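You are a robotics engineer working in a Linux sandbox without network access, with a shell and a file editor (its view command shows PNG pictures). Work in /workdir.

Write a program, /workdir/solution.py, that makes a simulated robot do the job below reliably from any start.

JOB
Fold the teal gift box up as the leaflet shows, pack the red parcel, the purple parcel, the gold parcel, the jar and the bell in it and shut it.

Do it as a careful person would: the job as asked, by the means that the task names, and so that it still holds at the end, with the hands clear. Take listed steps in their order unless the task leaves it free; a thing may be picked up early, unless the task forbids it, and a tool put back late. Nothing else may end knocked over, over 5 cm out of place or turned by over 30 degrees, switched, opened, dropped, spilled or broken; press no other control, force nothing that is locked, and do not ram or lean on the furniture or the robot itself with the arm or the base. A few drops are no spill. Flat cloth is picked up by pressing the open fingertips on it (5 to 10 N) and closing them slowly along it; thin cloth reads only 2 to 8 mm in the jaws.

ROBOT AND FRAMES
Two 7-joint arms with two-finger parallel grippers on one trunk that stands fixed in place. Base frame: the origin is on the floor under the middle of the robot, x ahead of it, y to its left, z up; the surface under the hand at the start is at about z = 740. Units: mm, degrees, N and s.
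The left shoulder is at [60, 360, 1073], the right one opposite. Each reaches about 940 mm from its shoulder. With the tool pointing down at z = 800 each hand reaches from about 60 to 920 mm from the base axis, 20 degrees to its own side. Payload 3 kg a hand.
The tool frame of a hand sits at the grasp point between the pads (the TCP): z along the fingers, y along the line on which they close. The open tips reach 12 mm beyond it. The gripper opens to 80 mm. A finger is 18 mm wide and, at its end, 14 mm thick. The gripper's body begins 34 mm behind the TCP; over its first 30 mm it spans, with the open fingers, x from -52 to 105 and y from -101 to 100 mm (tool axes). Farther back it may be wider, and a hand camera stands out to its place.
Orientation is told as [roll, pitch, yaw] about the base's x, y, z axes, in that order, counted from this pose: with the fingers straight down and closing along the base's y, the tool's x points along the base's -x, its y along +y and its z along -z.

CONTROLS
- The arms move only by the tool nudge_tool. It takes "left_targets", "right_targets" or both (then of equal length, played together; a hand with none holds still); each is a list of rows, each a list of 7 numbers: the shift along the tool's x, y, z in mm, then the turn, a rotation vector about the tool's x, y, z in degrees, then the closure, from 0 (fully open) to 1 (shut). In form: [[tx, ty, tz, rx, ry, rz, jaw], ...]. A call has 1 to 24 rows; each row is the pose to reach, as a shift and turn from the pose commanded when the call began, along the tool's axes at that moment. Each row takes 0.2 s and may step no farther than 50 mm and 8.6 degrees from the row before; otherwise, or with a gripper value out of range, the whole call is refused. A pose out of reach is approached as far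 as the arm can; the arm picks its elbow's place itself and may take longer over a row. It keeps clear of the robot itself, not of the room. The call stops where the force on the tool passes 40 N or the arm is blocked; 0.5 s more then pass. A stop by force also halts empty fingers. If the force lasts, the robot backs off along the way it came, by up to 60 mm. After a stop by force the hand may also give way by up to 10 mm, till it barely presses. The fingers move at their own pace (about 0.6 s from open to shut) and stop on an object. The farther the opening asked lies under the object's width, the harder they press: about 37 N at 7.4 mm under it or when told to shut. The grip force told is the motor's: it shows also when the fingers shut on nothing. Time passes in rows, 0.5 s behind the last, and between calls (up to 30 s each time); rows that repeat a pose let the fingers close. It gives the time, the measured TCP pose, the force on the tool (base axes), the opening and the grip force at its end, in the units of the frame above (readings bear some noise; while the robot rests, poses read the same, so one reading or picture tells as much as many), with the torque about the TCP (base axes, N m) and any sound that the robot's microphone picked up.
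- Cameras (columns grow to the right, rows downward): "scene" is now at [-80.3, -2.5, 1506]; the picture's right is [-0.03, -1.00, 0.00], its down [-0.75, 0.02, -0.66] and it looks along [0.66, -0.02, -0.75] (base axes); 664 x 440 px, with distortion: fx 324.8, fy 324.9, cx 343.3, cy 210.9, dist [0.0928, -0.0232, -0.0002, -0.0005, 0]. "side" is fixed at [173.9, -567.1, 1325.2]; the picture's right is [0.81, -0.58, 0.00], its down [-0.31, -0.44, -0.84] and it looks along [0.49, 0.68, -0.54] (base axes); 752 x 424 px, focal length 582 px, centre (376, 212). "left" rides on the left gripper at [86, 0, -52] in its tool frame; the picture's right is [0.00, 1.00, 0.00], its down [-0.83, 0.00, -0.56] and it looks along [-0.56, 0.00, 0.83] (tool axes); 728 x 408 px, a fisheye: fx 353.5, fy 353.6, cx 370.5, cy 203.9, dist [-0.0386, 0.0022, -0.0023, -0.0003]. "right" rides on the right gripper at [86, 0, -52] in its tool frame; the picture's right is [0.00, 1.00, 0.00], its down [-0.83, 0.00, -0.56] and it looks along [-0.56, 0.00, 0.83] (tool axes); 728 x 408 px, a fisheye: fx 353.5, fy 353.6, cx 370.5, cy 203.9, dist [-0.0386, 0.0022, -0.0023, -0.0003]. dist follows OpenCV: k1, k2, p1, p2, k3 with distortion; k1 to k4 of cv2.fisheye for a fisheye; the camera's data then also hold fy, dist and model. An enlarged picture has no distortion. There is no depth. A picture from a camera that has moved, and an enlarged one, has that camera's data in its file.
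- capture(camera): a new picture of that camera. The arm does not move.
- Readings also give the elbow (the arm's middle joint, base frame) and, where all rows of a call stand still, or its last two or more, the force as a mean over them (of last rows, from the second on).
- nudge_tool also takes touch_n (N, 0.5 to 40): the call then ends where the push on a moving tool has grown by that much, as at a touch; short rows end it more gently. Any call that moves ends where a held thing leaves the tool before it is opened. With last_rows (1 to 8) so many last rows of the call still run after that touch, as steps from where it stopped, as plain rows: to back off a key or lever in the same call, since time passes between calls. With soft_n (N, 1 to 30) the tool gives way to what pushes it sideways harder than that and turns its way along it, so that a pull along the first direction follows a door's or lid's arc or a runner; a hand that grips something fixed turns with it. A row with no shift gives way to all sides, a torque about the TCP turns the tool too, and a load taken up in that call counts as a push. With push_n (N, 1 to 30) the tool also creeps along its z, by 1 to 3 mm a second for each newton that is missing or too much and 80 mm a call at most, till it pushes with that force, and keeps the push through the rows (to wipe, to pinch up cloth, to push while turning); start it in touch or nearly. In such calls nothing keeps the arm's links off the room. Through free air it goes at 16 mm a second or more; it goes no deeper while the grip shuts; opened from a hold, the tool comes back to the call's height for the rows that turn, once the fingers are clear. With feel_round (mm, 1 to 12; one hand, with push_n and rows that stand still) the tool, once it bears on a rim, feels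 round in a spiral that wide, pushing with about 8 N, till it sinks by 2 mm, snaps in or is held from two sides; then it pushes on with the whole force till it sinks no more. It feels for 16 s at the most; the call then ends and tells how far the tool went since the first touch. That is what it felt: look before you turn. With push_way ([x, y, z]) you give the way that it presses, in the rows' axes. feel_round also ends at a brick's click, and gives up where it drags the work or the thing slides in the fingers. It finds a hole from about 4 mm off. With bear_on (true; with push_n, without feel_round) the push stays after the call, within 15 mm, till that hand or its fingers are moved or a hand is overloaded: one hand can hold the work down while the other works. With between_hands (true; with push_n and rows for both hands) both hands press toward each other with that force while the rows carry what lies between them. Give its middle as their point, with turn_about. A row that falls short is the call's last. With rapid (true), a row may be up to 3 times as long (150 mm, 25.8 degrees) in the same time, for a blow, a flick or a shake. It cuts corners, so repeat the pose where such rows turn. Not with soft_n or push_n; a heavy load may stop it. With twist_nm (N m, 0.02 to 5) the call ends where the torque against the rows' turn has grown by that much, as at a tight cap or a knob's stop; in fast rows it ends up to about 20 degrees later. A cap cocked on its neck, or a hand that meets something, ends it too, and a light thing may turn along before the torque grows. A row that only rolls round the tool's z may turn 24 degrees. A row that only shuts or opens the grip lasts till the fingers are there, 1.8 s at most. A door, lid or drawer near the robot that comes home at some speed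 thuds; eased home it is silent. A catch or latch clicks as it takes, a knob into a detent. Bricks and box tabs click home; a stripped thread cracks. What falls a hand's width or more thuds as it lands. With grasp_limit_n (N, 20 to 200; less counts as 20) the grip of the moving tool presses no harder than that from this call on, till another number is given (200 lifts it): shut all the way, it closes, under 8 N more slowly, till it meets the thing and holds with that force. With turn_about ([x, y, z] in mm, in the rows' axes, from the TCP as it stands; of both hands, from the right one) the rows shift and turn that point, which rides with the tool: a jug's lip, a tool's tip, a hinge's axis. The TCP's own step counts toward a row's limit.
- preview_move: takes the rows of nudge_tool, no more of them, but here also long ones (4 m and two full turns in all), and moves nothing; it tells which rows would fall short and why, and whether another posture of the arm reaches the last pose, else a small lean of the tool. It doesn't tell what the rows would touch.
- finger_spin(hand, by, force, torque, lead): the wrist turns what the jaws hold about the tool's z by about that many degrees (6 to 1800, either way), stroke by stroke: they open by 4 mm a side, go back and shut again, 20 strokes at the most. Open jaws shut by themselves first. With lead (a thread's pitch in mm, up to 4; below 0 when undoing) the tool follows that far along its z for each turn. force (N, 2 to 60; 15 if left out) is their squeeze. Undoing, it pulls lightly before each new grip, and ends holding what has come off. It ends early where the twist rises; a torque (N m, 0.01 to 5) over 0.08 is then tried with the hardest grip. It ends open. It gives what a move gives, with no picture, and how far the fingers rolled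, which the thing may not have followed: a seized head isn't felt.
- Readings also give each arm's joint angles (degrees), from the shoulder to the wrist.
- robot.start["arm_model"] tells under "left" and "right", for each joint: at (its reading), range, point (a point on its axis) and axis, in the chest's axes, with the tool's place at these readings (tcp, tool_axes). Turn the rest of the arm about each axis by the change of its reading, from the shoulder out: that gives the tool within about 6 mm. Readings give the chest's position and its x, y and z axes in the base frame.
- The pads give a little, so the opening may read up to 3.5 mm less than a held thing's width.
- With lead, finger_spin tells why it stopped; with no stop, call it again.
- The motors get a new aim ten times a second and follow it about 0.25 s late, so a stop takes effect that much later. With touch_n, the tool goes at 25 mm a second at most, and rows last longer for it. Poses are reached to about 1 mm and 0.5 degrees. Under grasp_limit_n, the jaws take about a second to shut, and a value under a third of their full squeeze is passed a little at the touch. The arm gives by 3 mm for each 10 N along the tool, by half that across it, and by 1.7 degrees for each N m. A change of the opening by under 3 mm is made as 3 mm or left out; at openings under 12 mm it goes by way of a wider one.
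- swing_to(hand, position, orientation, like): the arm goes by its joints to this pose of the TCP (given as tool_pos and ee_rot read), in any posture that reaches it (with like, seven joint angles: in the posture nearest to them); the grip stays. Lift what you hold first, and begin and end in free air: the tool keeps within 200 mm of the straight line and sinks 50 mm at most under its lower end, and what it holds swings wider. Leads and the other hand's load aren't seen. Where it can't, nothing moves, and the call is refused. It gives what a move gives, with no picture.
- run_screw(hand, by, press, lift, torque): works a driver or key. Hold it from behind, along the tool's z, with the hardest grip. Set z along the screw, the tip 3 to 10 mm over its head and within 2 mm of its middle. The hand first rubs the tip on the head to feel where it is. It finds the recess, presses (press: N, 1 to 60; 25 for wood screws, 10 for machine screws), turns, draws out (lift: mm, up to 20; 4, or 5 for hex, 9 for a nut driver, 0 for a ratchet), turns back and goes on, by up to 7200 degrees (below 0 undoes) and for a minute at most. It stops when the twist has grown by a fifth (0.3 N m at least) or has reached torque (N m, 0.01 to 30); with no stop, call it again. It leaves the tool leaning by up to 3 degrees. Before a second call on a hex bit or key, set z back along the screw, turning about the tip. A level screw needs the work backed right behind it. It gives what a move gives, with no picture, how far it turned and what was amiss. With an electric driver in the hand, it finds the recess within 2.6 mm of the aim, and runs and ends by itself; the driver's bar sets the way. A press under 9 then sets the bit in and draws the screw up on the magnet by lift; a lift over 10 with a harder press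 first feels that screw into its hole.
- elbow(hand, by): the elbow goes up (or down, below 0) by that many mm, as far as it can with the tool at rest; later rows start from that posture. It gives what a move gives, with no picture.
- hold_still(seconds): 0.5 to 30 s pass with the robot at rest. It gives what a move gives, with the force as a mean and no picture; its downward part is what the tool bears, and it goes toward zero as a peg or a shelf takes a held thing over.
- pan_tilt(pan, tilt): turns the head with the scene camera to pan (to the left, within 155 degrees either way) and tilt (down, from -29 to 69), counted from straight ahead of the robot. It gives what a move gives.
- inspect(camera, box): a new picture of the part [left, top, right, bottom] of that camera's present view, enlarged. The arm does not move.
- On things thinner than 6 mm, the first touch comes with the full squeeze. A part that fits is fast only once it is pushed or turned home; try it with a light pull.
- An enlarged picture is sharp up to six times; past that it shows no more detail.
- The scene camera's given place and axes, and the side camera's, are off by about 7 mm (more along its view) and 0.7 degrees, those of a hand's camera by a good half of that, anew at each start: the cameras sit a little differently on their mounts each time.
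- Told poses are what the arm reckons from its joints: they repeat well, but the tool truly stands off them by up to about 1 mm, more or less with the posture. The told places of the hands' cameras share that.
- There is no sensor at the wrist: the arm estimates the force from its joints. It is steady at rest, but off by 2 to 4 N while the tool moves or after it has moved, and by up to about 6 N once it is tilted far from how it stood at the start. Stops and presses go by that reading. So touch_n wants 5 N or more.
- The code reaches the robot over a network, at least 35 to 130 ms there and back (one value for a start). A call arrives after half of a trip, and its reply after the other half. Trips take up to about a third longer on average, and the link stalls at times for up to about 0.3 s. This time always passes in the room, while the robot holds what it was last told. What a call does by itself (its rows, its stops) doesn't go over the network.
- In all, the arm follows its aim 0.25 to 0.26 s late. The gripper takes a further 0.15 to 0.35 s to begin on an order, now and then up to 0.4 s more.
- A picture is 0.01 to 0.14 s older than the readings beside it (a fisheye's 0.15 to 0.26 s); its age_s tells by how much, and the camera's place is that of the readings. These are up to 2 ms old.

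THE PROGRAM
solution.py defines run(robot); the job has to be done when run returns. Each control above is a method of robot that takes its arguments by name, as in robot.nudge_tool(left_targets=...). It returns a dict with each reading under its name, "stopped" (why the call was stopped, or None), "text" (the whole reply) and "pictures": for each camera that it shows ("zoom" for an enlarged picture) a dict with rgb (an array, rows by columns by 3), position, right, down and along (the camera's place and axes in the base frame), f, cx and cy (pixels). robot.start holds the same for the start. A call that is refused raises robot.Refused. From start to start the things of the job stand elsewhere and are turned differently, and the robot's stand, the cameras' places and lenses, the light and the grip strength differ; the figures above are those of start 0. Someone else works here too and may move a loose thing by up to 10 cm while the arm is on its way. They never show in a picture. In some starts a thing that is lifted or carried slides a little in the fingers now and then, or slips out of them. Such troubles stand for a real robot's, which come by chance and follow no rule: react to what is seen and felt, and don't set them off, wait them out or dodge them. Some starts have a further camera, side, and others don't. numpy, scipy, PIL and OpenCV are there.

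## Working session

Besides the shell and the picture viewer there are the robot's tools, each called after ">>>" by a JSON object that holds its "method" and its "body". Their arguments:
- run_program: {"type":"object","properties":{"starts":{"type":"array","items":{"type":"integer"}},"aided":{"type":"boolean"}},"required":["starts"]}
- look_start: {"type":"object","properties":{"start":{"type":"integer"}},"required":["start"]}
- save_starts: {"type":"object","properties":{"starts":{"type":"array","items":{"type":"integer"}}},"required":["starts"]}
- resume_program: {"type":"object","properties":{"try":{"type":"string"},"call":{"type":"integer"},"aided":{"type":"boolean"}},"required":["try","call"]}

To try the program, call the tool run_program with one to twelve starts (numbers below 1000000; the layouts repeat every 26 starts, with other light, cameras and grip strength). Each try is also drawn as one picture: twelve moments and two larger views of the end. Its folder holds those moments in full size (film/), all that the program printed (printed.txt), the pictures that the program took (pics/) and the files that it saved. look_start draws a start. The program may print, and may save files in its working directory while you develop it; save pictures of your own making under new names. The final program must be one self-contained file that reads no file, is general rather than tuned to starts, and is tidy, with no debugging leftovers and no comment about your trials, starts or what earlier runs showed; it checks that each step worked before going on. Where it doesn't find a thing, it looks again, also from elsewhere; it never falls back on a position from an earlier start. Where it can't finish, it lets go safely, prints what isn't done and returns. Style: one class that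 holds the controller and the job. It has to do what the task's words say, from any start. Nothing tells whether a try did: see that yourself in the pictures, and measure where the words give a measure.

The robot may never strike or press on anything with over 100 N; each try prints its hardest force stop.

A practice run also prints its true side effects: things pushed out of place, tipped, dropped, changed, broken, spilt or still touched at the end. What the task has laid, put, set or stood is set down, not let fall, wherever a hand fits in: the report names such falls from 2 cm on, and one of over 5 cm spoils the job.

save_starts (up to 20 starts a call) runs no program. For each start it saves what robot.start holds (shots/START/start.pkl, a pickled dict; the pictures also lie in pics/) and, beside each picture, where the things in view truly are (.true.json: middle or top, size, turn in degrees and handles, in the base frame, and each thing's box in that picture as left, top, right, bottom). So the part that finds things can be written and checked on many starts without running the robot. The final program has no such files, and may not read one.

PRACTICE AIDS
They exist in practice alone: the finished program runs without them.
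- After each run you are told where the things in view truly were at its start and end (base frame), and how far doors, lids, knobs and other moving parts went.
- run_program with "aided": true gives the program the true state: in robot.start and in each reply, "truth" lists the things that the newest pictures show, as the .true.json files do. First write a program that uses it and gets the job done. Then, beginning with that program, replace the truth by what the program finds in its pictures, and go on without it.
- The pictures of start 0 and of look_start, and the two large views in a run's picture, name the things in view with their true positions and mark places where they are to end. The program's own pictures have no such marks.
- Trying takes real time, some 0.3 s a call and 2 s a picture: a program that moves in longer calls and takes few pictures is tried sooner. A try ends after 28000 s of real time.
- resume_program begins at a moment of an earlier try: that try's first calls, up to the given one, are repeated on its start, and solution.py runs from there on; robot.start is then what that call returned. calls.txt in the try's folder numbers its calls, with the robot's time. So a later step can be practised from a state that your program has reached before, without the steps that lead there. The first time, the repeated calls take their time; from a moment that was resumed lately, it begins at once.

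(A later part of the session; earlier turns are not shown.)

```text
truly, at the start (base frame, mm): teal gift box middle [667.0, 306.0, 741.0], turned 4.0 degrees; red parcel middle [556.0, 25.0, 757.0], turned 176.0 degrees; teal gift box inside top [667.0, 308.0, 743.0], turned 4.0 degrees; purple parcel middle [682.0, 33.0, 757.0], turned -87.0 degrees; gold parcel middle [867.0, -4.0, 757.0], turned 28.0 degrees; jar middle [763.0, -117.0, 756.0], turned 19.0 degrees; bell middle [545.0, -74.0, 757.0], turned -55.0 degrees; yellow seat middle [553.0, -245.0, 751.0], turned 3.0 degrees; red saddle middle [648.0, -245.0, 760.0], turned -5.0 degrees; teal gift box left side middle [523.0, 296.0, 741.0], turned to 0.0 degrees (shut 90.0, open 0.0); teal gift box left back ear middle [517.0, 392.0, 741.0], turned to 0.0 degrees (shut 90.0, open 0.0); red wheel with axle middle [568.0, -370.0, 768.0], turned -69.0 degrees; teal gift box left front ear middle [530.0, 197.0, 741.0], turned to -0.0 degrees (shut 90.0, open 0.0); teal gift box back wall middle [660.0, 403.0, 741.0], turned to -0.0 degrees (shut 90.0, open 0.0); teal gift box front wall middle [673.0, 209.0, 741.0], turned to -0.0 degrees (shut 90.0, open 0.0); red wheel with axle middle [648.0, -370.0, 768.0], turned -69.0 degrees
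truly, at the end (base frame, mm): teal gift box middle [542.0, 259.0, 741.0], turned -91.0 degrees; red parcel middle [552.0, 335.0, 760.0], turned 176.0 degrees; teal gift box inside top [544.0, 259.0, 743.0], turned -91.0 degrees; purple parcel middle [551.0, 285.0, 760.0], turned 176.0 degrees; gold parcel middle [551.0, 185.0, 760.0], turned 0.0 degrees; jar middle [523.0, 236.0, 759.0], turned 48.0 degrees; bell middle [575.0, 237.0, 760.0], turned -36.0 degrees; teal gift box left lid wing middle [548.0, 376.0, 769.0], turned to 87.7 degrees (shut 90.0, open 0.0); teal gift box left side middle [544.0, 380.0, 764.0], turned to 90.5 degrees (shut 90.0, open 0.0); teal gift box left front ear middle [473.0, 352.0, 764.0], turned to 89.6 degrees (shut 90.0, open 0.0); rattle middle [523.0, 765.0, 780.0], turned -90.0 degrees; red wheel with axle middle [568.0, -370.0, 768.0], turned -69.0 degrees; teal gift box left back ear middle [615.0, 353.0, 764.0], turned to 89.4 degrees (shut 90.0, open 0.0); teal gift box wall top middle [471.0, 260.0, 787.0], turned to 81.8 degrees (shut 90.0, open 0.0); red wheel with axle middle [648.0, -370.0, 768.0], turned -69.0 degrees; teal gift box lid middle [549.0, 258.0, 786.0], turned to 93.5 degrees (shut 90.0, open 0.0)
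truly, parts that move: teal gift box left side turns from 90 (shut) to 0 (open) degrees: 0 at the start, 0 to 159.5 on the way, 90.5 at the end; teal gift box left back ear turns from 90 (shut) to 0 (open) degrees: 0 at the start, -74.5 to 159.6 on the way, 89.4 at the end; teal gift box left front ear turns from 90 (shut) to 0 (open) degrees: -0 at the start, -74.5 to 157.4 on the way, 89.6 at the end; teal gift box back wall turns from 90 (shut) to 0 (open) degrees: -0 at the start, -1.4 to 90.5 on the way, 87.2 at the end; teal gift box front wall turns from 90 (shut) to 0 (open) degrees: -0 at the start, -0 to 91 on the way, 89.4 at the end; teal gift box left lid wing turns from 90 (shut) to 0 (open) degrees: 0 at the start, -0.2 to 93 on the way, 87.7 at the end; teal gift box lid flap turns from 90 (shut) to 0 (open) degrees: 0 at the start, -3 to 118.8 on the way, 86.1 at the end; teal gift box lid turns from 90 (shut) to 0 (open) degrees: 0 at the start, -0.2 to 93.5 on the way, 93.5 at the end
rock: the side's edge is not between the fingers
fold_side: stopped in row 10 (right hand): the force on the tool passed its limit at 40 N (the readings are from after the stop); the commanded pose is now the measured one
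Done.

start 2004: the program ran to its end; ended at 784 s after 520 calls; force stops 1, the hardest at 40 N; side effects: none; picture: runs/099_start2004/film.png
truly, at the start (base frame, mm): teal gift box middle [532.0, 159.0, 741.0], turned 18.0 degrees; red parcel middle [470.0, -79.0, 757.0], turned -2.0 degrees; teal gift box inside top [531.0, 160.0, 743.0], turned 18.0 degrees; purple parcel middle [808.0, -160.0, 757.0], turned -145.0 degrees; gold parcel middle [656.0, -165.0, 757.0], turned 176.0 degrees; jar middle [466.0, -269.0, 756.0], turned 79.0 degrees; bell middle [437.0, -186.0, 757.0], turned 104.0 degrees; teal gift box back wall middle [502.0, 251.0, 741.0], turned to -0.0 degrees (shut 90.0, open 0.0); teal gift box right side middle [669.0, 204.0, 741.0], turned to 0.0 degrees (shut 90.0, open 0.0); teal gift box right back ear middle [639.0, 295.0, 741.0], turned to 0.0 degrees (shut 90.0, open 0.0); red saddle middle [548.0, -395.0, 760.0], turned -5.0 degrees; teal gift box front wall middle [562.0, 67.0, 741.0], turned to -0.0 degrees (shut 90.0, open 0.0); yellow seat middle [453.0, -395.0, 751.0], turned 3.0 degrees; teal gift box wall top middle [570.0, 42.0, 741.0], turned to -0.0 degrees (shut 90.0, open 0.0); teal gift box right front ear middle [700.0, 109.0, 741.0], turned to -0.0 degrees (shut 90.0, open 0.0); teal gift box lid middle [473.0, 338.0, 741.0], turned to -0.0 degrees (shut 90.0, open 0.0)
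truly, at the end (base frame, mm): teal gift box middle [490.0, 214.0, 741.0], turned -89.0 degrees; red parcel middle [492.0, 293.0, 760.0], turned 2.0 degrees; teal gift box inside top [491.0, 214.0, 743.0], turned -89.0 degrees; purple parcel middle [491.0, 243.0, 760.0], turned -178.0 degrees; gold parcel middle [497.0, 143.0, 760.0], turned -178.0 degrees; jar middle [470.0, 190.0, 759.0], turned 119.0 degrees; bell middle [523.0, 193.0, 760.0], turned 133.0 degrees; rattle middle [423.0, 615.0, 780.0], turned -90.0 degrees; red wheel with axle middle [468.0, -520.0, 768.0], turned -69.0 degrees; red wheel with axle middle [548.0, -520.0, 768.0], turned -69.0 degrees; wooden elephant middle [664.0, -502.0, 791.0], turned -86.0 degrees; red saddle middle [548.0, -395.0, 760.0], turned -5.0 degrees; yellow seat middle [453.0, -395.0, 751.0], turned 3.0 degrees; teal gift box left lid wing middle [491.0, 332.0, 767.0], turned to 87.7 degrees (shut 90.0, open 0.0); teal gift box left side middle [487.0, 335.0, 764.0], turned to 90.6 degrees (shut 90.0, open 0.0); silver parcel middle [423.0, 730.0, 757.0], turned -88.0 degrees
truly, parts that move: teal gift box back wall turns from 90 (shut) to 0 (open) degrees: -0 at the start, -1.4 to 90.5 on the way, 87.5 at the end; teal gift box right side turns from 90 (shut) to 0 (open) degrees: 0 at the start, 0 to 159.3 on the way, 91.1 at the end; teal gift box right back ear turns from 90 (shut) to 0 (open) degrees: 0 at the start, -73.9 to 158.9 on the way, 89.4 at the end; teal gift box front wall turns from 90 (shut) to 0 (open) degrees: -0 at the start, -0 to 91.3 on the way, 89.4 at the end; teal gift box wall top turns from 90 (shut) to 0 (open) degrees: -0 at the start, -0 to 99.2 on the way, 81.5 at the end; teal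 gift box right front ear turns from 90 (shut) to 0 (open) degrees: -0 at the start, -73.9 to 158.5 on the way, 89.6 at the end; teal gift box lid turns from 90 (shut) to 0 (open) degrees: -0 at the start, -0.1 to 94.5 on the way, 94.5 at the end; teal gift box lid flap turns from 90 (shut) to 0 (open) degrees: 0 at the start, -2.3 to 116 on the way, 85.2 at the end
fold_front: stopped in row 2 (left hand): the force on the tool passed its limit at 40 N (the readings are from after the stop); the commanded pose is now the measured one
pack_presents: the purple parcel has been moved
Done.

start 2005: the program ran to its end; ended at 794 s after 537 calls; force stops 1, the hardest at 40 N; side effects: none; picture: runs/099_start2005/film.png
truly, at the start (base frame, mm): teal gift box middle [545.0, 219.0, 741.0], turned 3.0 degrees; red parcel middle [388.0, -72.0, 757.0], turned 160.0 degrees; teal gift box inside top [545.0, 221.0, 743.0], turned 3.0 degrees; purple parcel middle [519.0, -70.0, 757.0], turned -105.0 degrees; gold parcel middle [682.0, -68.0, 757.0], turned -172.0 degrees; jar middle [721.0, -166.0, 756.0], turned 101.0 degrees; bell middle [488.0, -191.0, 757.0], turned -37.0 degrees; red saddle middle [498.0, -345.0, 760.0], turned -5.0 degrees; yellow seat middle [403.0, -345.0, 751.0], turned 3.0 degrees; teal gift box left side middle [401.0, 212.0, 741.0], turned to 0.0 degrees (shut 90.0, open 0.0); red wheel with axle middle [498.0, -470.0, 768.0], turned -69.0 degrees; teal gift box back wall middle [541.0, 315.0, 741.0], turned to -0.0 degrees (shut 90.0, open 0.0); teal gift box front wall middle [549.0, 122.0, 741.0], turned to -0.0 degrees (shut 90.0, open 0.0); teal gift box left back ear middle [397.0, 308.0, 741.0], turned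 to 0.0 degrees (shut 90.0, open 0.0); wooden elephant middle [614.0, -452.0, 791.0], turned -86.0 degrees; teal gift box left front ear middle [406.0, 113.0, 741.0], turned to -0.0 degrees (shut 90.0, open 0.0)
truly, at the end (base frame, mm): teal gift box middle [432.0, 255.0, 741.0], turned -90.0 degrees; red parcel middle [436.0, 332.0, 760.0], turned -180.0 degrees; teal gift box inside top [434.0, 255.0, 743.0], turned -90.0 degrees; purple parcel middle [437.0, 282.0, 760.0], turned -180.0 degrees; gold parcel middle [439.0, 182.0, 760.0], turned -179.0 degrees; jar middle [412.0, 231.0, 759.0], turned 136.0 degrees; bell middle [464.0, 233.0, 760.0], turned -8.0 degrees; red wheel with axle middle [498.0, -470.0, 768.0], turned -69.0 degrees; wooden elephant middle [614.0, -452.0, 791.0], turned -86.0 degrees; red wheel with axle middle [418.0, -470.0, 768.0], turned -69.0 degrees; rattle middle [373.0, 665.0, 780.0], turned -90.0 degrees; teal gift box left lid wing middle [437.0, 373.0, 766.0], turned to 87.8 degrees (shut 90.0, open 0.0); teal gift box left side middle [431.0, 376.0, 764.0], turned to 91.1 degrees (shut 90.0, open 0.0); teal gift box left back ear middle [503.0, 351.0, 763.0], turned to 89.4 degrees (shut 90.0, open 0.0); red saddle middle [498.0, -345.0, 760.0], turned -5.0 degrees; teal gift box left front ear middle [361.0, 347.0, 763.0], turned to 89.6 degrees (shut 90.0, open 0.0)
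truly, parts that move: teal gift box left side turns from 90 (shut) to 0 (open) degrees: 0 at the start, 0 to 159.6 on the way, 91.1 at the end; teal gift box back wall turns from 90 (shut) to 0 (open) degrees: -0 at the start, -1.4 to 90.5 on the way, 87.4 at the end; teal gift box front wall turns from 90 (shut) to 0 (open) degrees: -0 at the start, -0 to 91.2 on the way, 89.4 at the end; teal gift box left back ear turns from 90 (shut) to 0 (open) degrees: 0 at the start, -75 to 160 on the way, 89.4 at the end; teal gift box left front ear turns from 90 (shut) to 0 (open) degrees: -0 at the start, -75 to 160.2 on the way, 89.6 at the end; teal gift box lid flap turns from 90 (shut) to 0 (open) degrees: 0 at the start, -2.8 to 115.1 on the way, 84.3 at the end; teal gift box lid turns from 90 (shut) to 0 (open) degrees: 0 at the start, -0.1 to 95.4 on the way, 95.4 at the end; teal gift box left lid wing turns from 90 (shut) to 0 (open) degrees: 0 at the start, 0 to 95.8 on the way, 87.8 at the end
rock: the side's edge has slipped off the finger
prise: stopped in row 3 (right hand): the force on the tool passed its limit at 40 N (the readings are from after the stop); the commanded pose is now the measured one
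rock: the side's edge has slipped off the finger
Done.

start 2006: the program ran to its end; ended at 846 s after 588 calls; force stops 0; side effects: none; picture: runs/099_start2006/film.png
truly, at the start (base frame, mm): teal gift box middle [588.0, 320.0, 741.0], turned -1.0 degrees; red parcel middle [481.0, -34.0, 757.0], turned -64.0 degrees; teal gift box inside top [588.0, 321.0, 743.0], turned -1.0 degrees; purple parcel middle [633.0, -62.0, 757.0], turned -171.0 degrees; gold parcel middle [603.0, 37.0, 757.0], turned -161.0 degrees; jar middle [593.0, -154.0, 756.0], turned 86.0 degrees; bell middle [761.0, -71.0, 757.0], turned 112.0 degrees; red saddle middle [598.0, -245.0, 760.0], turned -5.0 degrees; yellow seat middle [503.0, -245.0, 751.0], turned 3.0 degrees; red wheel with axle middle [518.0, -370.0, 768.0], turned -69.0 degrees; teal gift box left side middle [444.0, 322.0, 741.0], turned to 0.0 degrees (shut 90.0, open 0.0); teal gift box left front ear middle [442.0, 223.0, 741.0], turned to -0.0 degrees (shut 90.0, open 0.0); red wheel with axle middle [598.0, -370.0, 768.0], turned -69.0 degrees; teal gift box left back ear middle [446.0, 419.0, 741.0], turned to 0.0 degrees (shut 90.0, open 0.0); teal gift box front wall middle [586.0, 223.0, 741.0], turned to -0.0 degrees (shut 90.0, open 0.0); teal gift box wall top middle [586.0, 197.0, 741.0], turned to -0.0 degrees (shut 90.0, open 0.0)
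truly, at the end (base frame, mm): teal gift box middle [486.0, 261.0, 741.0], turned -91.0 degrees; red parcel middle [491.0, 339.0, 760.0], turned 179.0 degrees; teal gift box inside top [487.0, 261.0, 743.0], turned -91.0 degrees; purple parcel middle [488.0, 289.0, 760.0], turned 179.0 degrees; gold parcel middle [490.0, 189.0, 760.0], turned 179.0 degrees; jar middle [465.0, 240.0, 759.0], turned 115.0 degrees; bell middle [518.0, 238.0, 760.0], turned 139.0 degrees; teal gift box left lid wing middle [492.0, 378.0, 768.0], turned to 87.8 degrees (shut 90.0, open 0.0); teal gift box left side middle [487.0, 382.0, 764.0], turned to 90.7 degrees (shut 90.0, open 0.0); red wheel with axle middle [518.0, -370.0, 768.0], turned -69.0 degrees; teal gift box left front ear middle [416.0, 354.0, 764.0], turned to 89.6 degrees (shut 90.0, open 0.0); teal gift box left back ear middle [558.0, 356.0, 764.0], turned to 89.4 degrees (shut 90.0, open 0.0); rattle middle [473.0, 765.0, 780.0], turned -90.0 degrees; red wheel with axle middle [598.0, -370.0, 768.0], turned -69.0 degrees; teal gift box lid middle [493.0, 260.0, 785.0], turned to 94.0 degrees (shut 90.0, open 0.0); teal gift box wall top middle [415.0, 261.0, 787.0], turned to 83.0 degrees (shut 90.0, open 0.0)
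truly, parts that move: teal gift box left side turns from 90 (shut) to 0 (open) degrees: 0 at the start, 0 to 159.4 on the way, 90.7 at the end; teal gift box left front ear turns from 90 (shut) to 0 (open) degrees: -0 at the start, -74.4 to 159.1 on the way, 89.6 at the end; teal gift box left back ear turns from 90 (shut) to 0 (open) degrees: 0 at the start, -74.3 to 159.4 on the way, 89.4 at the end; teal gift box front wall turns from 90 (shut) to 0 (open) degrees: -0 at the start, -1.1 to 91.3 on the way, 89.4 at the end; teal gift box wall top turns from 90 (shut) to 0 (open) degrees: -0 at the start, -0 to 99.2 on the way, 83 at the end; teal gift box left lid wing turns from 90 (shut) to 0 (open) degrees: 0 at the start, 0 to 94 on the way, 87.8 at the end; teal gift box lid turns from 90 (shut) to 0 (open) degrees: 0 at the start, -0.1 to 94 on the way, 94 at the end; teal gift box lid flap turns from 90 (shut) to 0 (open) degrees: 0 at the start, -2.4 to 113.7 on the way, 85.6 at the end
pack_presents: the red parcel has been moved
Done.

start 2007: the program ran to its end; ended at 837 s after 565 calls; force stops 0; side effects: none; picture: runs/099_start2007/film.png
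truly, at the start (base frame, mm): teal gift box middle [567.0, 217.0, 741.0], turned 20.0 degrees; red parcel middle [529.0, -145.0, 757.0], turned 115.0 degrees; teal gift box inside top [566.0, 218.0, 743.0], turned 20.0 degrees; purple parcel middle [636.0, -83.0, 757.0], turned -103.0 degrees; gold parcel middle [775.0, -158.0, 757.0], turned -3.0 degrees; jar middle [431.0, -193.0, 756.0], turned 93.0 degrees; bell middle [480.0, -26.0, 757.0], turned -41.0 degrees; yellow seat middle [503.0, -345.0, 751.0], turned 3.0 degrees; red saddle middle [598.0, -345.0, 760.0], turned -5.0 degrees; teal gift box back wall middle [534.0, 308.0, 741.0], turned to -0.0 degrees (shut 90.0, open 0.0); teal gift box right back ear middle [670.0, 356.0, 741.0], turned to 0.0 degrees (shut 90.0, open 0.0); teal gift box right side middle [703.0, 266.0, 741.0], turned to 0.0 degrees (shut 90.0, open 0.0); teal gift box lid middle [503.0, 394.0, 741.0], turned to -0.0 degrees (shut 90.0, open 0.0); red wheel with axle middle [518.0, -470.0, 768.0], turned -69.0 degrees; teal gift box right lid wing middle [628.0, 442.0, 741.0], turned to 0.0 degrees (shut 90.0, open 0.0); red wheel with axle middle [598.0, -470.0, 768.0], turned -69.0 degrees
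truly, at the end (base frame, mm): teal gift box middle [489.0, 223.0, 741.0], turned -92.0 degrees; red parcel middle [497.0, 302.0, 760.0], turned -2.0 degrees; teal gift box inside top [491.0, 223.0, 743.0], turned -92.0 degrees; purple parcel middle [494.0, 252.0, 760.0], turned 178.0 degrees; gold parcel middle [492.0, 152.0, 760.0], turned -2.0 degrees; jar middle [469.0, 201.0, 759.0], turned 117.0 degrees; bell middle [521.0, 200.0, 760.0], turned -31.0 degrees; rattle middle [473.0, 665.0, 780.0], turned -90.0 degrees; red wheel with axle middle [518.0, -470.0, 768.0], turned -69.0 degrees; red wheel with axle middle [598.0, -470.0, 768.0], turned -69.0 degrees; teal gift box left lid wing middle [497.0, 340.0, 769.0], turned to 87.7 degrees (shut 90.0, open 0.0); teal gift box left side middle [493.0, 344.0, 764.0], turned to 90.2 degrees (shut 90.0, open 0.0); wooden elephant middle [714.0, -451.0, 791.0], turned -86.0 degrees; yellow seat middle [503.0, -345.0, 751.0], turned 3.0 degrees; red saddle middle [598.0, -345.0, 760.0], turned -5.0 degrees; teal gift box left front ear middle [421.0, 317.0, 764.0], turned to 89.6 degrees (shut 90.0, open 0.0)
truly, parts that move: teal gift box back wall turns from 90 (shut) to 0 (open) degrees: -0 at the start, -1.4 to 90.5 on the way, 87.2 at the end; teal gift box right back ear turns from 90 (shut) to 0 (open) degrees: 0 at the start, -73.4 to 158.9 on the way, 89.4 at the end; teal gift box right side turns from 90 (shut) to 0 (open) degrees: 0 at the start, 0 to 159.1 on the way, 91.2 at the end; teal gift box lid turns from 90 (shut) to 0 (open) degrees: -0 at the start, -0.1 to 93.3 on the way, 93.3 at the end; teal gift box right lid wing turns from 90 (shut) to 0 (open) degrees: 0 at the start, 0 to 105.6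 on the way, 87.9 at the end; teal gift box lid flap turns from 90 (shut) to 0 (open) degrees: 0 at the start, -2.6 to 116.6 on the way, 86.3 at the end; teal gift box front wall turns from 90 (shut) to 0 (open) degrees: -0 at the start, -0.1 to 91.1 on the way, 89.4 at the end; teal gift box left side turns from 90 (shut) to 0 (open) degrees: 0 at the start, 0 to 158.7 on the way, 90.2 at the end
pack_presents: stopped in row 3 (right hand): the held thing left the tool; the commanded pose is now the measured one
Done.

start 2008: the program ran to its end; ended at 826 s after 534 calls; force stops 2, the hardest at 40 N; side effects: none; picture: runs/099_start2008/film.png
truly, at the start (base frame, mm): teal gift box middle [618.0, 169.0, 741.0], turned 3.0 degrees; red parcel middle [604.0, -206.0, 757.0], turned 92.0 degrees; teal gift box inside top [618.0, 170.0, 743.0], turned 3.0 degrees; purple parcel middle [589.0, -71.0, 757.0], turned -81.0 degrees; gold parcel middle [847.0, -56.0, 757.0], turned 58.0 degrees; jar middle [496.0, -165.0, 756.0], turned 104.0 degrees; bell middle [738.0, -137.0, 757.0], turned -148.0 degrees; teal gift box front wall middle [623.0, 72.0, 741.0], turned to -0.0 degrees (shut 90.0, open 0.0); yellow seat middle [503.0, -345.0, 751.0], turned 3.0 degrees; teal gift box back wall middle [614.0, 265.0, 741.0], turned to -0.0 degrees (shut 90.0, open 0.0); teal gift box wall top middle [624.0, 46.0, 741.0], turned to -0.0 degrees (shut 90.0, open 0.0); red saddle middle [598.0, -345.0, 760.0], turned -5.0 degrees; teal gift box left side middle [474.0, 162.0, 741.0], turned to 0.0 degrees (shut 90.0, open 0.0); teal gift box inner wall middle [625.0, 21.0, 741.0], turned to 0.0 degrees (shut 90.0, open 0.0); teal gift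 box right side middle [762.0, 176.0, 741.0], turned to 0.0 degrees (shut 90.0, open 0.0); teal gift box left front ear middle [479.0, 63.0, 741.0], turned to -0.0 degrees (shut 90.0, open 0.0)
truly, at the end (base frame, mm): teal gift box middle [521.0, 147.0, 741.0], turned -91.0 degrees; red parcel middle [531.0, 226.0, 760.0], turned -1.0 degrees; teal gift box inside top [523.0, 147.0, 743.0], turned -91.0 degrees; purple parcel middle [528.0, 176.0, 760.0], turned 179.0 degrees; gold parcel middle [527.0, 75.0, 760.0], turned -1.0 degrees; jar middle [500.0, 125.0, 759.0], turned 129.0 degrees; bell middle [552.0, 126.0, 760.0], turned -117.0 degrees; rattle middle [473.0, 665.0, 780.0], turned -90.0 degrees; red wheel with axle middle [518.0, -470.0, 768.0], turned -69.0 degrees; red wheel with axle middle [598.0, -470.0, 768.0], turned -69.0 degrees; yellow seat middle [503.0, -345.0, 751.0], turned 3.0 degrees; wooden elephant middle [714.0, -452.0, 791.0], turned -86.0 degrees; red saddle middle [598.0, -345.0, 760.0], turned -5.0 degrees; silver parcel middle [473.0, 780.0, 757.0], turned -88.0 degrees; teal gift box left side middle [523.0, 269.0, 764.0], turned to 90.7 degrees (shut 90.0, open 0.0); teal gift box left lid wing middle [528.0, 265.0, 767.0], turned to 87.7 degrees (shut 90.0, open 0.0)
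truly, parts that move: teal gift box front wall turns from 90 (shut) to 0 (open) degrees: -0 at the start, -0.3 to 91.4 on the way, 89.4 at the end; teal gift box back wall turns from 90 (shut) to 0 (open) degrees: -0 at the start, -1.3 to 90.5 on the way, 87.3 at the end; teal gift box wall top turns from 90 (shut) to 0 (open) degrees: -0 at the start, -0 to 99.1 on the way, 82.6 at the end; teal gift box left side turns from 90 (shut) to 0 (open) degrees: 0 at the start, 0 to 159 on the way, 90.7 at the end; teal gift box inner wall turns from 90 (shut) to 0 (open) degrees: 0 at the start, 0 to 109.5 on the way, 96.4 at the end; teal gift box right side turns from 90 (shut) to 0 (open) degrees: 0 at the start, 0 to 158.9 on the way, 90.8 at the end; teal gift box left front ear turns from 90 (shut) to 0 (open) degrees: -0 at the start, -73.1 to 161.4 on the way, 89.6 at the end; teal gift box lid flap turns from 90 (shut) to 0 (open) degrees: 0 at the start, -2.6 to 117 on the way, 84.8 at the end
rock: stopped in row 1 (left hand): the force on the tool passed its limit at 40 N (the readings are from after the stop); the commanded pose is now the measured one
rock: stopped in row 6 (left hand): the force on the tool passed its limit at 40 N (the readings are from after the stop); the commanded pose is now the measured one
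Done.

start 2009: the program ran to its end; ended at 859 s after 583 calls; force stops 1, the hardest at 40 N; side effects: red parcel was let fall 3 cm into its place; picture: runs/099_start2009/film.png
truly, at the start (base frame, mm): teal gift box middle [666.0, 207.0, 741.0], turned -28.0 degrees; red parcel middle [825.0, -292.0, 757.0], turned -111.0 degrees; teal gift box inside top [667.0, 208.0, 743.0], turned -28.0 degrees; purple parcel middle [653.0, -138.0, 757.0], turned -75.0 degrees; gold parcel middle [894.0, -152.0, 757.0], turned -103.0 degrees; jar middle [559.0, -95.0, 756.0], turned 145.0 degrees; bell middle [614.0, -244.0, 757.0], turned -4.0 degrees; teal gift box left side middle [539.0, 275.0, 741.0], turned to 0.0 degrees (shut 90.0, open 0.0); yellow seat middle [603.0, -395.0, 751.0], turned 3.0 degrees; teal gift box left front ear middle [492.0, 187.0, 741.0], turned to -0.0 degrees (shut 90.0, open 0.0); teal gift box front wall middle [621.0, 121.0, 741.0], turned to -0.0 degrees (shut 90.0, open 0.0); teal gift box left back ear middle [584.0, 359.0, 741.0], turned to 0.0 degrees (shut 90.0, open 0.0); teal gift box back wall middle [712.0, 292.0, 741.0], turned to -0.0 degrees (shut 90.0, open 0.0); teal gift box wall top middle [608.0, 98.0, 741.0], turned to -0.0 degrees (shut 90.0, open 0.0); teal gift box inner wall middle [596.0, 76.0, 741.0], turned to 0.0 degrees (shut 90.0, open 0.0); red saddle middle [698.0, -395.0, 760.0], turned -5.0 degrees
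truly, at the end (base frame, mm): teal gift box middle [597.0, 151.0, 741.0], turned -91.0 degrees; red parcel middle [595.0, 228.0, 760.0], turned 179.0 degrees; teal gift box inside top [599.0, 151.0, 743.0], turned -91.0 degrees; purple parcel middle [604.0, 178.0, 760.0], turned 180.0 degrees; gold parcel middle [598.0, 80.0, 760.0], turned 179.0 degrees; jar middle [574.0, 130.0, 759.0], turned 165.0 degrees; bell middle [628.0, 130.0, 760.0], turned 33.0 degrees; rattle middle [573.0, 615.0, 780.0], turned -90.0 degrees; red wheel with axle middle [618.0, -520.0, 768.0], turned -69.0 degrees; yellow seat middle [603.0, -395.0, 751.0], turned 3.0 degrees; red wheel with axle middle [698.0, -520.0, 768.0], turned -69.0 degrees; silver parcel middle [573.0, 730.0, 757.0], turned -88.0 degrees; red saddle middle [698.0, -395.0, 760.0], turned -5.0 degrees; teal gift box left side middle [599.0, 272.0, 764.0], turned to 90.7 degrees (shut 90.0, open 0.0); teal gift box left lid wing middle [604.0, 268.0, 766.0], turned to 87.7 degrees (shut 90.0, open 0.0); teal gift box left front ear middle [528.0, 244.0, 764.0], turned to 89.6 degrees (shut 90.0, open 0.0)
truly, parts that move: teal gift box left side turns from 90 (shut) to 0 (open) degrees: 0 at the start, 0 to 158.3 on the way, 90.7 at the end; teal gift box left front ear turns from 90 (shut) to 0 (open) degrees: -0 at the start, -70.9 to 159.4 on the way, 89.6 at the end; teal gift box front wall turns from 90 (shut) to 0 (open) degrees: -0 at the start, -0.1 to 91.3 on the way, 89.4 at the end; teal gift box left back ear turns from 90 (shut) to 0 (open) degrees: 0 at the start, -70.9 to 161.5 on the way, 89.4 at the end; teal gift box back wall turns from 90 (shut) to 0 (open) degrees: -0 at the start, -1.5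 to 90.5 on the way, 87.5 at the end; teal gift box wall top turns from 90 (shut) to 0 (open) degrees: -0 at the start, -0 to 99.1 on the way, 81.2 at the end; teal gift box inner wall turns from 90 (shut) to 0 (open) degrees: 0 at the start, 0 to 106.2 on the way, 97.8 at the end; teal gift box left lid wing turns from 90 (shut) to 0 (open) degrees: 0 at the start, -0.2 to 93.5 on the way, 87.7 at the end
rock: stopped in row 4 (left hand): the force on the tool passed its limit at 40 N (the readings are from after the stop); the commanded pose is now the measured one
pack_presents: stopped in row 8 (right hand): the held thing left the tool; the commanded pose is now the measured one
pack_presents: a finger has met something beside the red parcel
pack_presents: a finger has met something beside the red parcel
pack_presents: the red parcel has been moved
pack_presents: the red parcel has been moved
pack_presents: a finger has met something beside the red parcel
pack_presents: the red parcel has been moved
pack_presents: stopped in row 3 (right hand): the held thing left the tool; the commanded pose is now the measured one
Done.

start 2010: the program ran to its end; ended at 793 s after 531 calls; force stops 1, the hardest at 40 N; side effects: none; picture: runs/099_start2010/film.png
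truly, at the start (base frame, mm): teal gift box middle [702.0, 175.0, 741.0], turned 4.0 degrees; red parcel middle [621.0, -204.0, 757.0], turned 32.0 degrees; teal gift box inside top [702.0, 177.0, 743.0], turned 4.0 degrees; purple parcel middle [520.0, -185.0, 757.0], turned -86.0 degrees; gold parcel middle [752.0, -160.0, 757.0], turned 86.0 degrees; jar middle [600.0, -60.0, 756.0], turned 53.0 degrees; bell middle [843.0, -145.0, 757.0], turned -6.0 degrees; yellow seat middle [553.0, -395.0, 751.0], turned 3.0 degrees; red saddle middle [648.0, -395.0, 760.0], turned -5.0 degrees; teal gift box left back ear middle [551.0, 260.0, 741.0], turned to 0.0 degrees (shut 90.0, open 0.0); teal gift box left side middle [558.0, 165.0, 741.0], turned to 0.0 degrees (shut 90.0, open 0.0); teal gift box back wall middle [695.0, 271.0, 741.0], turned to -0.0 degrees (shut 90.0, open 0.0); teal gift box left lid wing middle [554.0, 356.0, 741.0], turned to 0.0 degrees (shut 90.0, open 0.0); teal gift box lid middle [688.0, 363.0, 741.0], turned to 0.0 degrees (shut 90.0, open 0.0); red wheel with axle middle [568.0, -520.0, 768.0], turned -69.0 degrees; teal gift box left front ear middle [565.0, 66.0, 741.0], turned to -0.0 degrees (shut 90.0, open 0.0)
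truly, at the end (base frame, mm): teal gift box middle [541.0, 142.0, 741.0], turned -90.0 degrees; red parcel middle [550.0, 219.0, 760.0], turned 0.0 degrees; teal gift box inside top [543.0, 142.0, 743.0], turned -90.0 degrees; purple parcel middle [548.0, 169.0, 760.0], turned 180.0 degrees; gold parcel middle [550.0, 69.0, 760.0], turned 0.0 degrees; jar middle [522.0, 118.0, 759.0], turned 74.0 degrees; bell middle [575.0, 119.0, 760.0], turned 24.0 degrees; rattle middle [523.0, 615.0, 780.0], turned -90.0 degrees; red wheel with axle middle [568.0, -520.0, 768.0], turned -69.0 degrees; red wheel with axle middle [648.0, -520.0, 768.0], turned -69.0 degrees; yellow seat middle [553.0, -395.0, 751.0], turned 3.0 degrees; silver parcel middle [523.0, 730.0, 757.0], turned -88.0 degrees; red saddle middle [648.0, -395.0, 760.0], turned -5.0 degrees; wooden elephant middle [764.0, -502.0, 791.0], turned -86.0 degrees; teal gift box left side middle [541.0, 263.0, 764.0], turned to 91.0 degrees (shut 90.0, open 0.0); teal gift box left lid wing middle [546.0, 260.0, 766.0], turned to 87.8 degrees (shut 90.0, open 0.0)
truly, parts that move: teal gift box left back ear turns from 90 (shut) to 0 (open) degrees: 0 at the start, -75.2 to 159.2 on the way, 89.4 at the end; teal gift box left side turns from 90 (shut) to 0 (open) degrees: 0 at the start, 0 to 159.7 on the way, 91 at the end; teal gift box back wall turns from 90 (shut) to 0 (open) degrees: -0 at the start, -1.5 to 90.5 on the way, 87.4 at the end; teal gift box left lid wing turns from 90 (shut) to 0 (open) degrees: 0 at the start, 0 to 93.5 on the way, 87.8 at the end; teal gift box lid turns from 90 (shut) to 0 (open) degrees: 0 at the start, -0.2 to 95.3 on the way, 95.3 at the end; teal gift box left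 front ear turns from 90 (shut) to 0 (open) degrees: -0 at the start, -75.3 to 161.8 on the way, 89.6 at the end; teal gift box lid flap turns from 90 (shut) to 0 (open) degrees: 0 at the start, -2.6 to 116 on the way, 84.3 at the end; teal gift box right side turns from 90 (shut) to 0 (open) degrees: 0 at the start, 0 to 159.1 on the way, 90.8 at the end
rock: the side's edge has slipped off the finger
prise: stopped in row 3 (left hand): the force on the tool passed its limit at 40 N (the readings are from after the stop); the commanded pose is now the measured one
Done.

start 2011: the program ran to its end; ended at 793 s after 519 calls; force stops 2, the hardest at 40 N; side effects: none; picture: runs/099_start2011/film.png
truly, at the start (base frame, mm): teal gift box middle [598.0, 191.0, 741.0], turned 27.0 degrees; red parcel middle [555.0, -41.0, 757.0], turned 4.0 degrees; teal gift box inside top [597.0, 192.0, 743.0], turned 27.0 degrees; purple parcel middle [666.0, -168.0, 757.0], turned 40.0 degrees; gold parcel middle [444.0, -98.0, 757.0], turned -95.0 degrees; jar middle [757.0, -212.0, 756.0], turned 0.0 degrees; bell middle [558.0, -177.0, 757.0], turned -159.0 degrees; teal gift box back wall middle [554.0, 277.0, 741.0], turned to -0.0 degrees (shut 90.0, open 0.0); teal gift box left back ear middle [426.0, 210.0, 741.0], turned to 0.0 degrees (shut 90.0, open 0.0); teal gift box left side middle [470.0, 125.0, 741.0], turned to 0.0 degrees (shut 90.0, open 0.0); teal gift box lid middle [512.0, 358.0, 741.0], turned to -0.0 degrees (shut 90.0, open 0.0); teal gift box front wall middle [642.0, 104.0, 741.0], turned to -0.0 degrees (shut 90.0, open 0.0); teal gift box left lid wing middle [392.0, 299.0, 741.0], turned to 0.0 degrees (shut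 90.0, open 0.0); red saddle middle [598.0, -345.0, 760.0], turned -5.0 degrees; yellow seat middle [503.0, -345.0, 751.0], turned 3.0 degrees; teal gift box wall top middle [654.0, 81.0, 741.0], turned to -0.0 degrees (shut 90.0, open 0.0)
truly, at the end (base frame, mm): teal gift box middle [509.0, 166.0, 741.0], turned -91.0 degrees; red parcel middle [517.0, 244.0, 760.0], turned -1.0 degrees; teal gift box inside top [511.0, 166.0, 743.0], turned -91.0 degrees; purple parcel middle [513.0, 194.0, 760.0], turned -1.0 degrees; gold parcel middle [512.0, 94.0, 760.0], turned 179.0 degrees; jar middle [488.0, 144.0, 759.0], turned 37.0 degrees; bell middle [540.0, 145.0, 760.0], turned -131.0 degrees; rattle middle [473.0, 665.0, 780.0], turned -90.0 degrees; red wheel with axle middle [518.0, -470.0, 768.0], turned -69.0 degrees; red wheel with axle middle [598.0, -470.0, 768.0], turned -69.0 degrees; yellow seat middle [503.0, -345.0, 751.0], turned 3.0 degrees; wooden elephant middle [714.0, -452.0, 791.0], turned -86.0 degrees; red saddle middle [598.0, -345.0, 760.0], turned -5.0 degrees; silver parcel middle [473.0, 780.0, 757.0], turned -88.0 degrees; teal gift box left side middle [511.0, 288.0, 764.0], turned to 90.2 degrees (shut 90.0, open 0.0); teal gift box left lid wing middle [516.0, 284.0, 767.0], turned to 87.7 degrees (shut 90.0, open 0.0)
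truly, parts that move: teal gift box back wall turns from 90 (shut) to 0 (open) degrees: -0 at the start, -1.3 to 90.5 on the way, 87.3 at the end; teal gift box left back ear turns from 90 (shut) to 0 (open) degrees: 0 at the start, -75.2 to 159.1 on the way, 89.4 at the end; teal gift box left side turns from 90 (shut) to 0 (open) degrees: 0 at the start, 0 to 159.7 on the way, 90.2 at the end; teal gift box lid turns from 90 (shut) to 0 (open) degrees: -0 at the start, -0.2 to 94.8 on the way, 94.8 at the end; teal gift box front wall turns from 90 (shut) to 0 (open) degrees: -0 at the start, -0 to 91.1 on the way, 89.4 at the end; teal gift box left lid wing turns from 90 (shut) to 0 (open) degrees: 0 at the start, -0.3 to 93.5 on the way, 87.7 at the end; teal gift box wall top turns from 90 (shut) to 0 (open) degrees: -0 at the start, -0.1 to 99.3 on the way, 82.1 at the end; teal gift box lid flap turns from 90 (shut) to 0 (open) degrees: 0 at the start, -2.5 to 114.8 on the way, 84.8 at the end
rock: stopped in row 5 (right hand): the force on the tool passed its limit at 40 N (the readings are from after the stop); the commanded pose is now the measured one
rock: stopped in row 5 (right hand): the force on the tool passed its limit at 40 N (the readings are from after the stop); the commanded pose is now the measured one
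pack_presents: the gold parcel has been moved
Done.
```

```bash
cd /workdir; ls; cmp final.py solution.py && echo same; wc -l final.py; ls tries 2>/dev/null | tail -20
```

```text
__pycache__
arm.py
c2.py
c3.py
c4.py
c5.py
c6.py
can.py
dev.py
f
final.py
fold.py
lib.py
m
mock.py
p
pics
prim.py
q
runs
shots
solution.py
src
start0
tools
trace.pkl
view
same
1667 final.py
```

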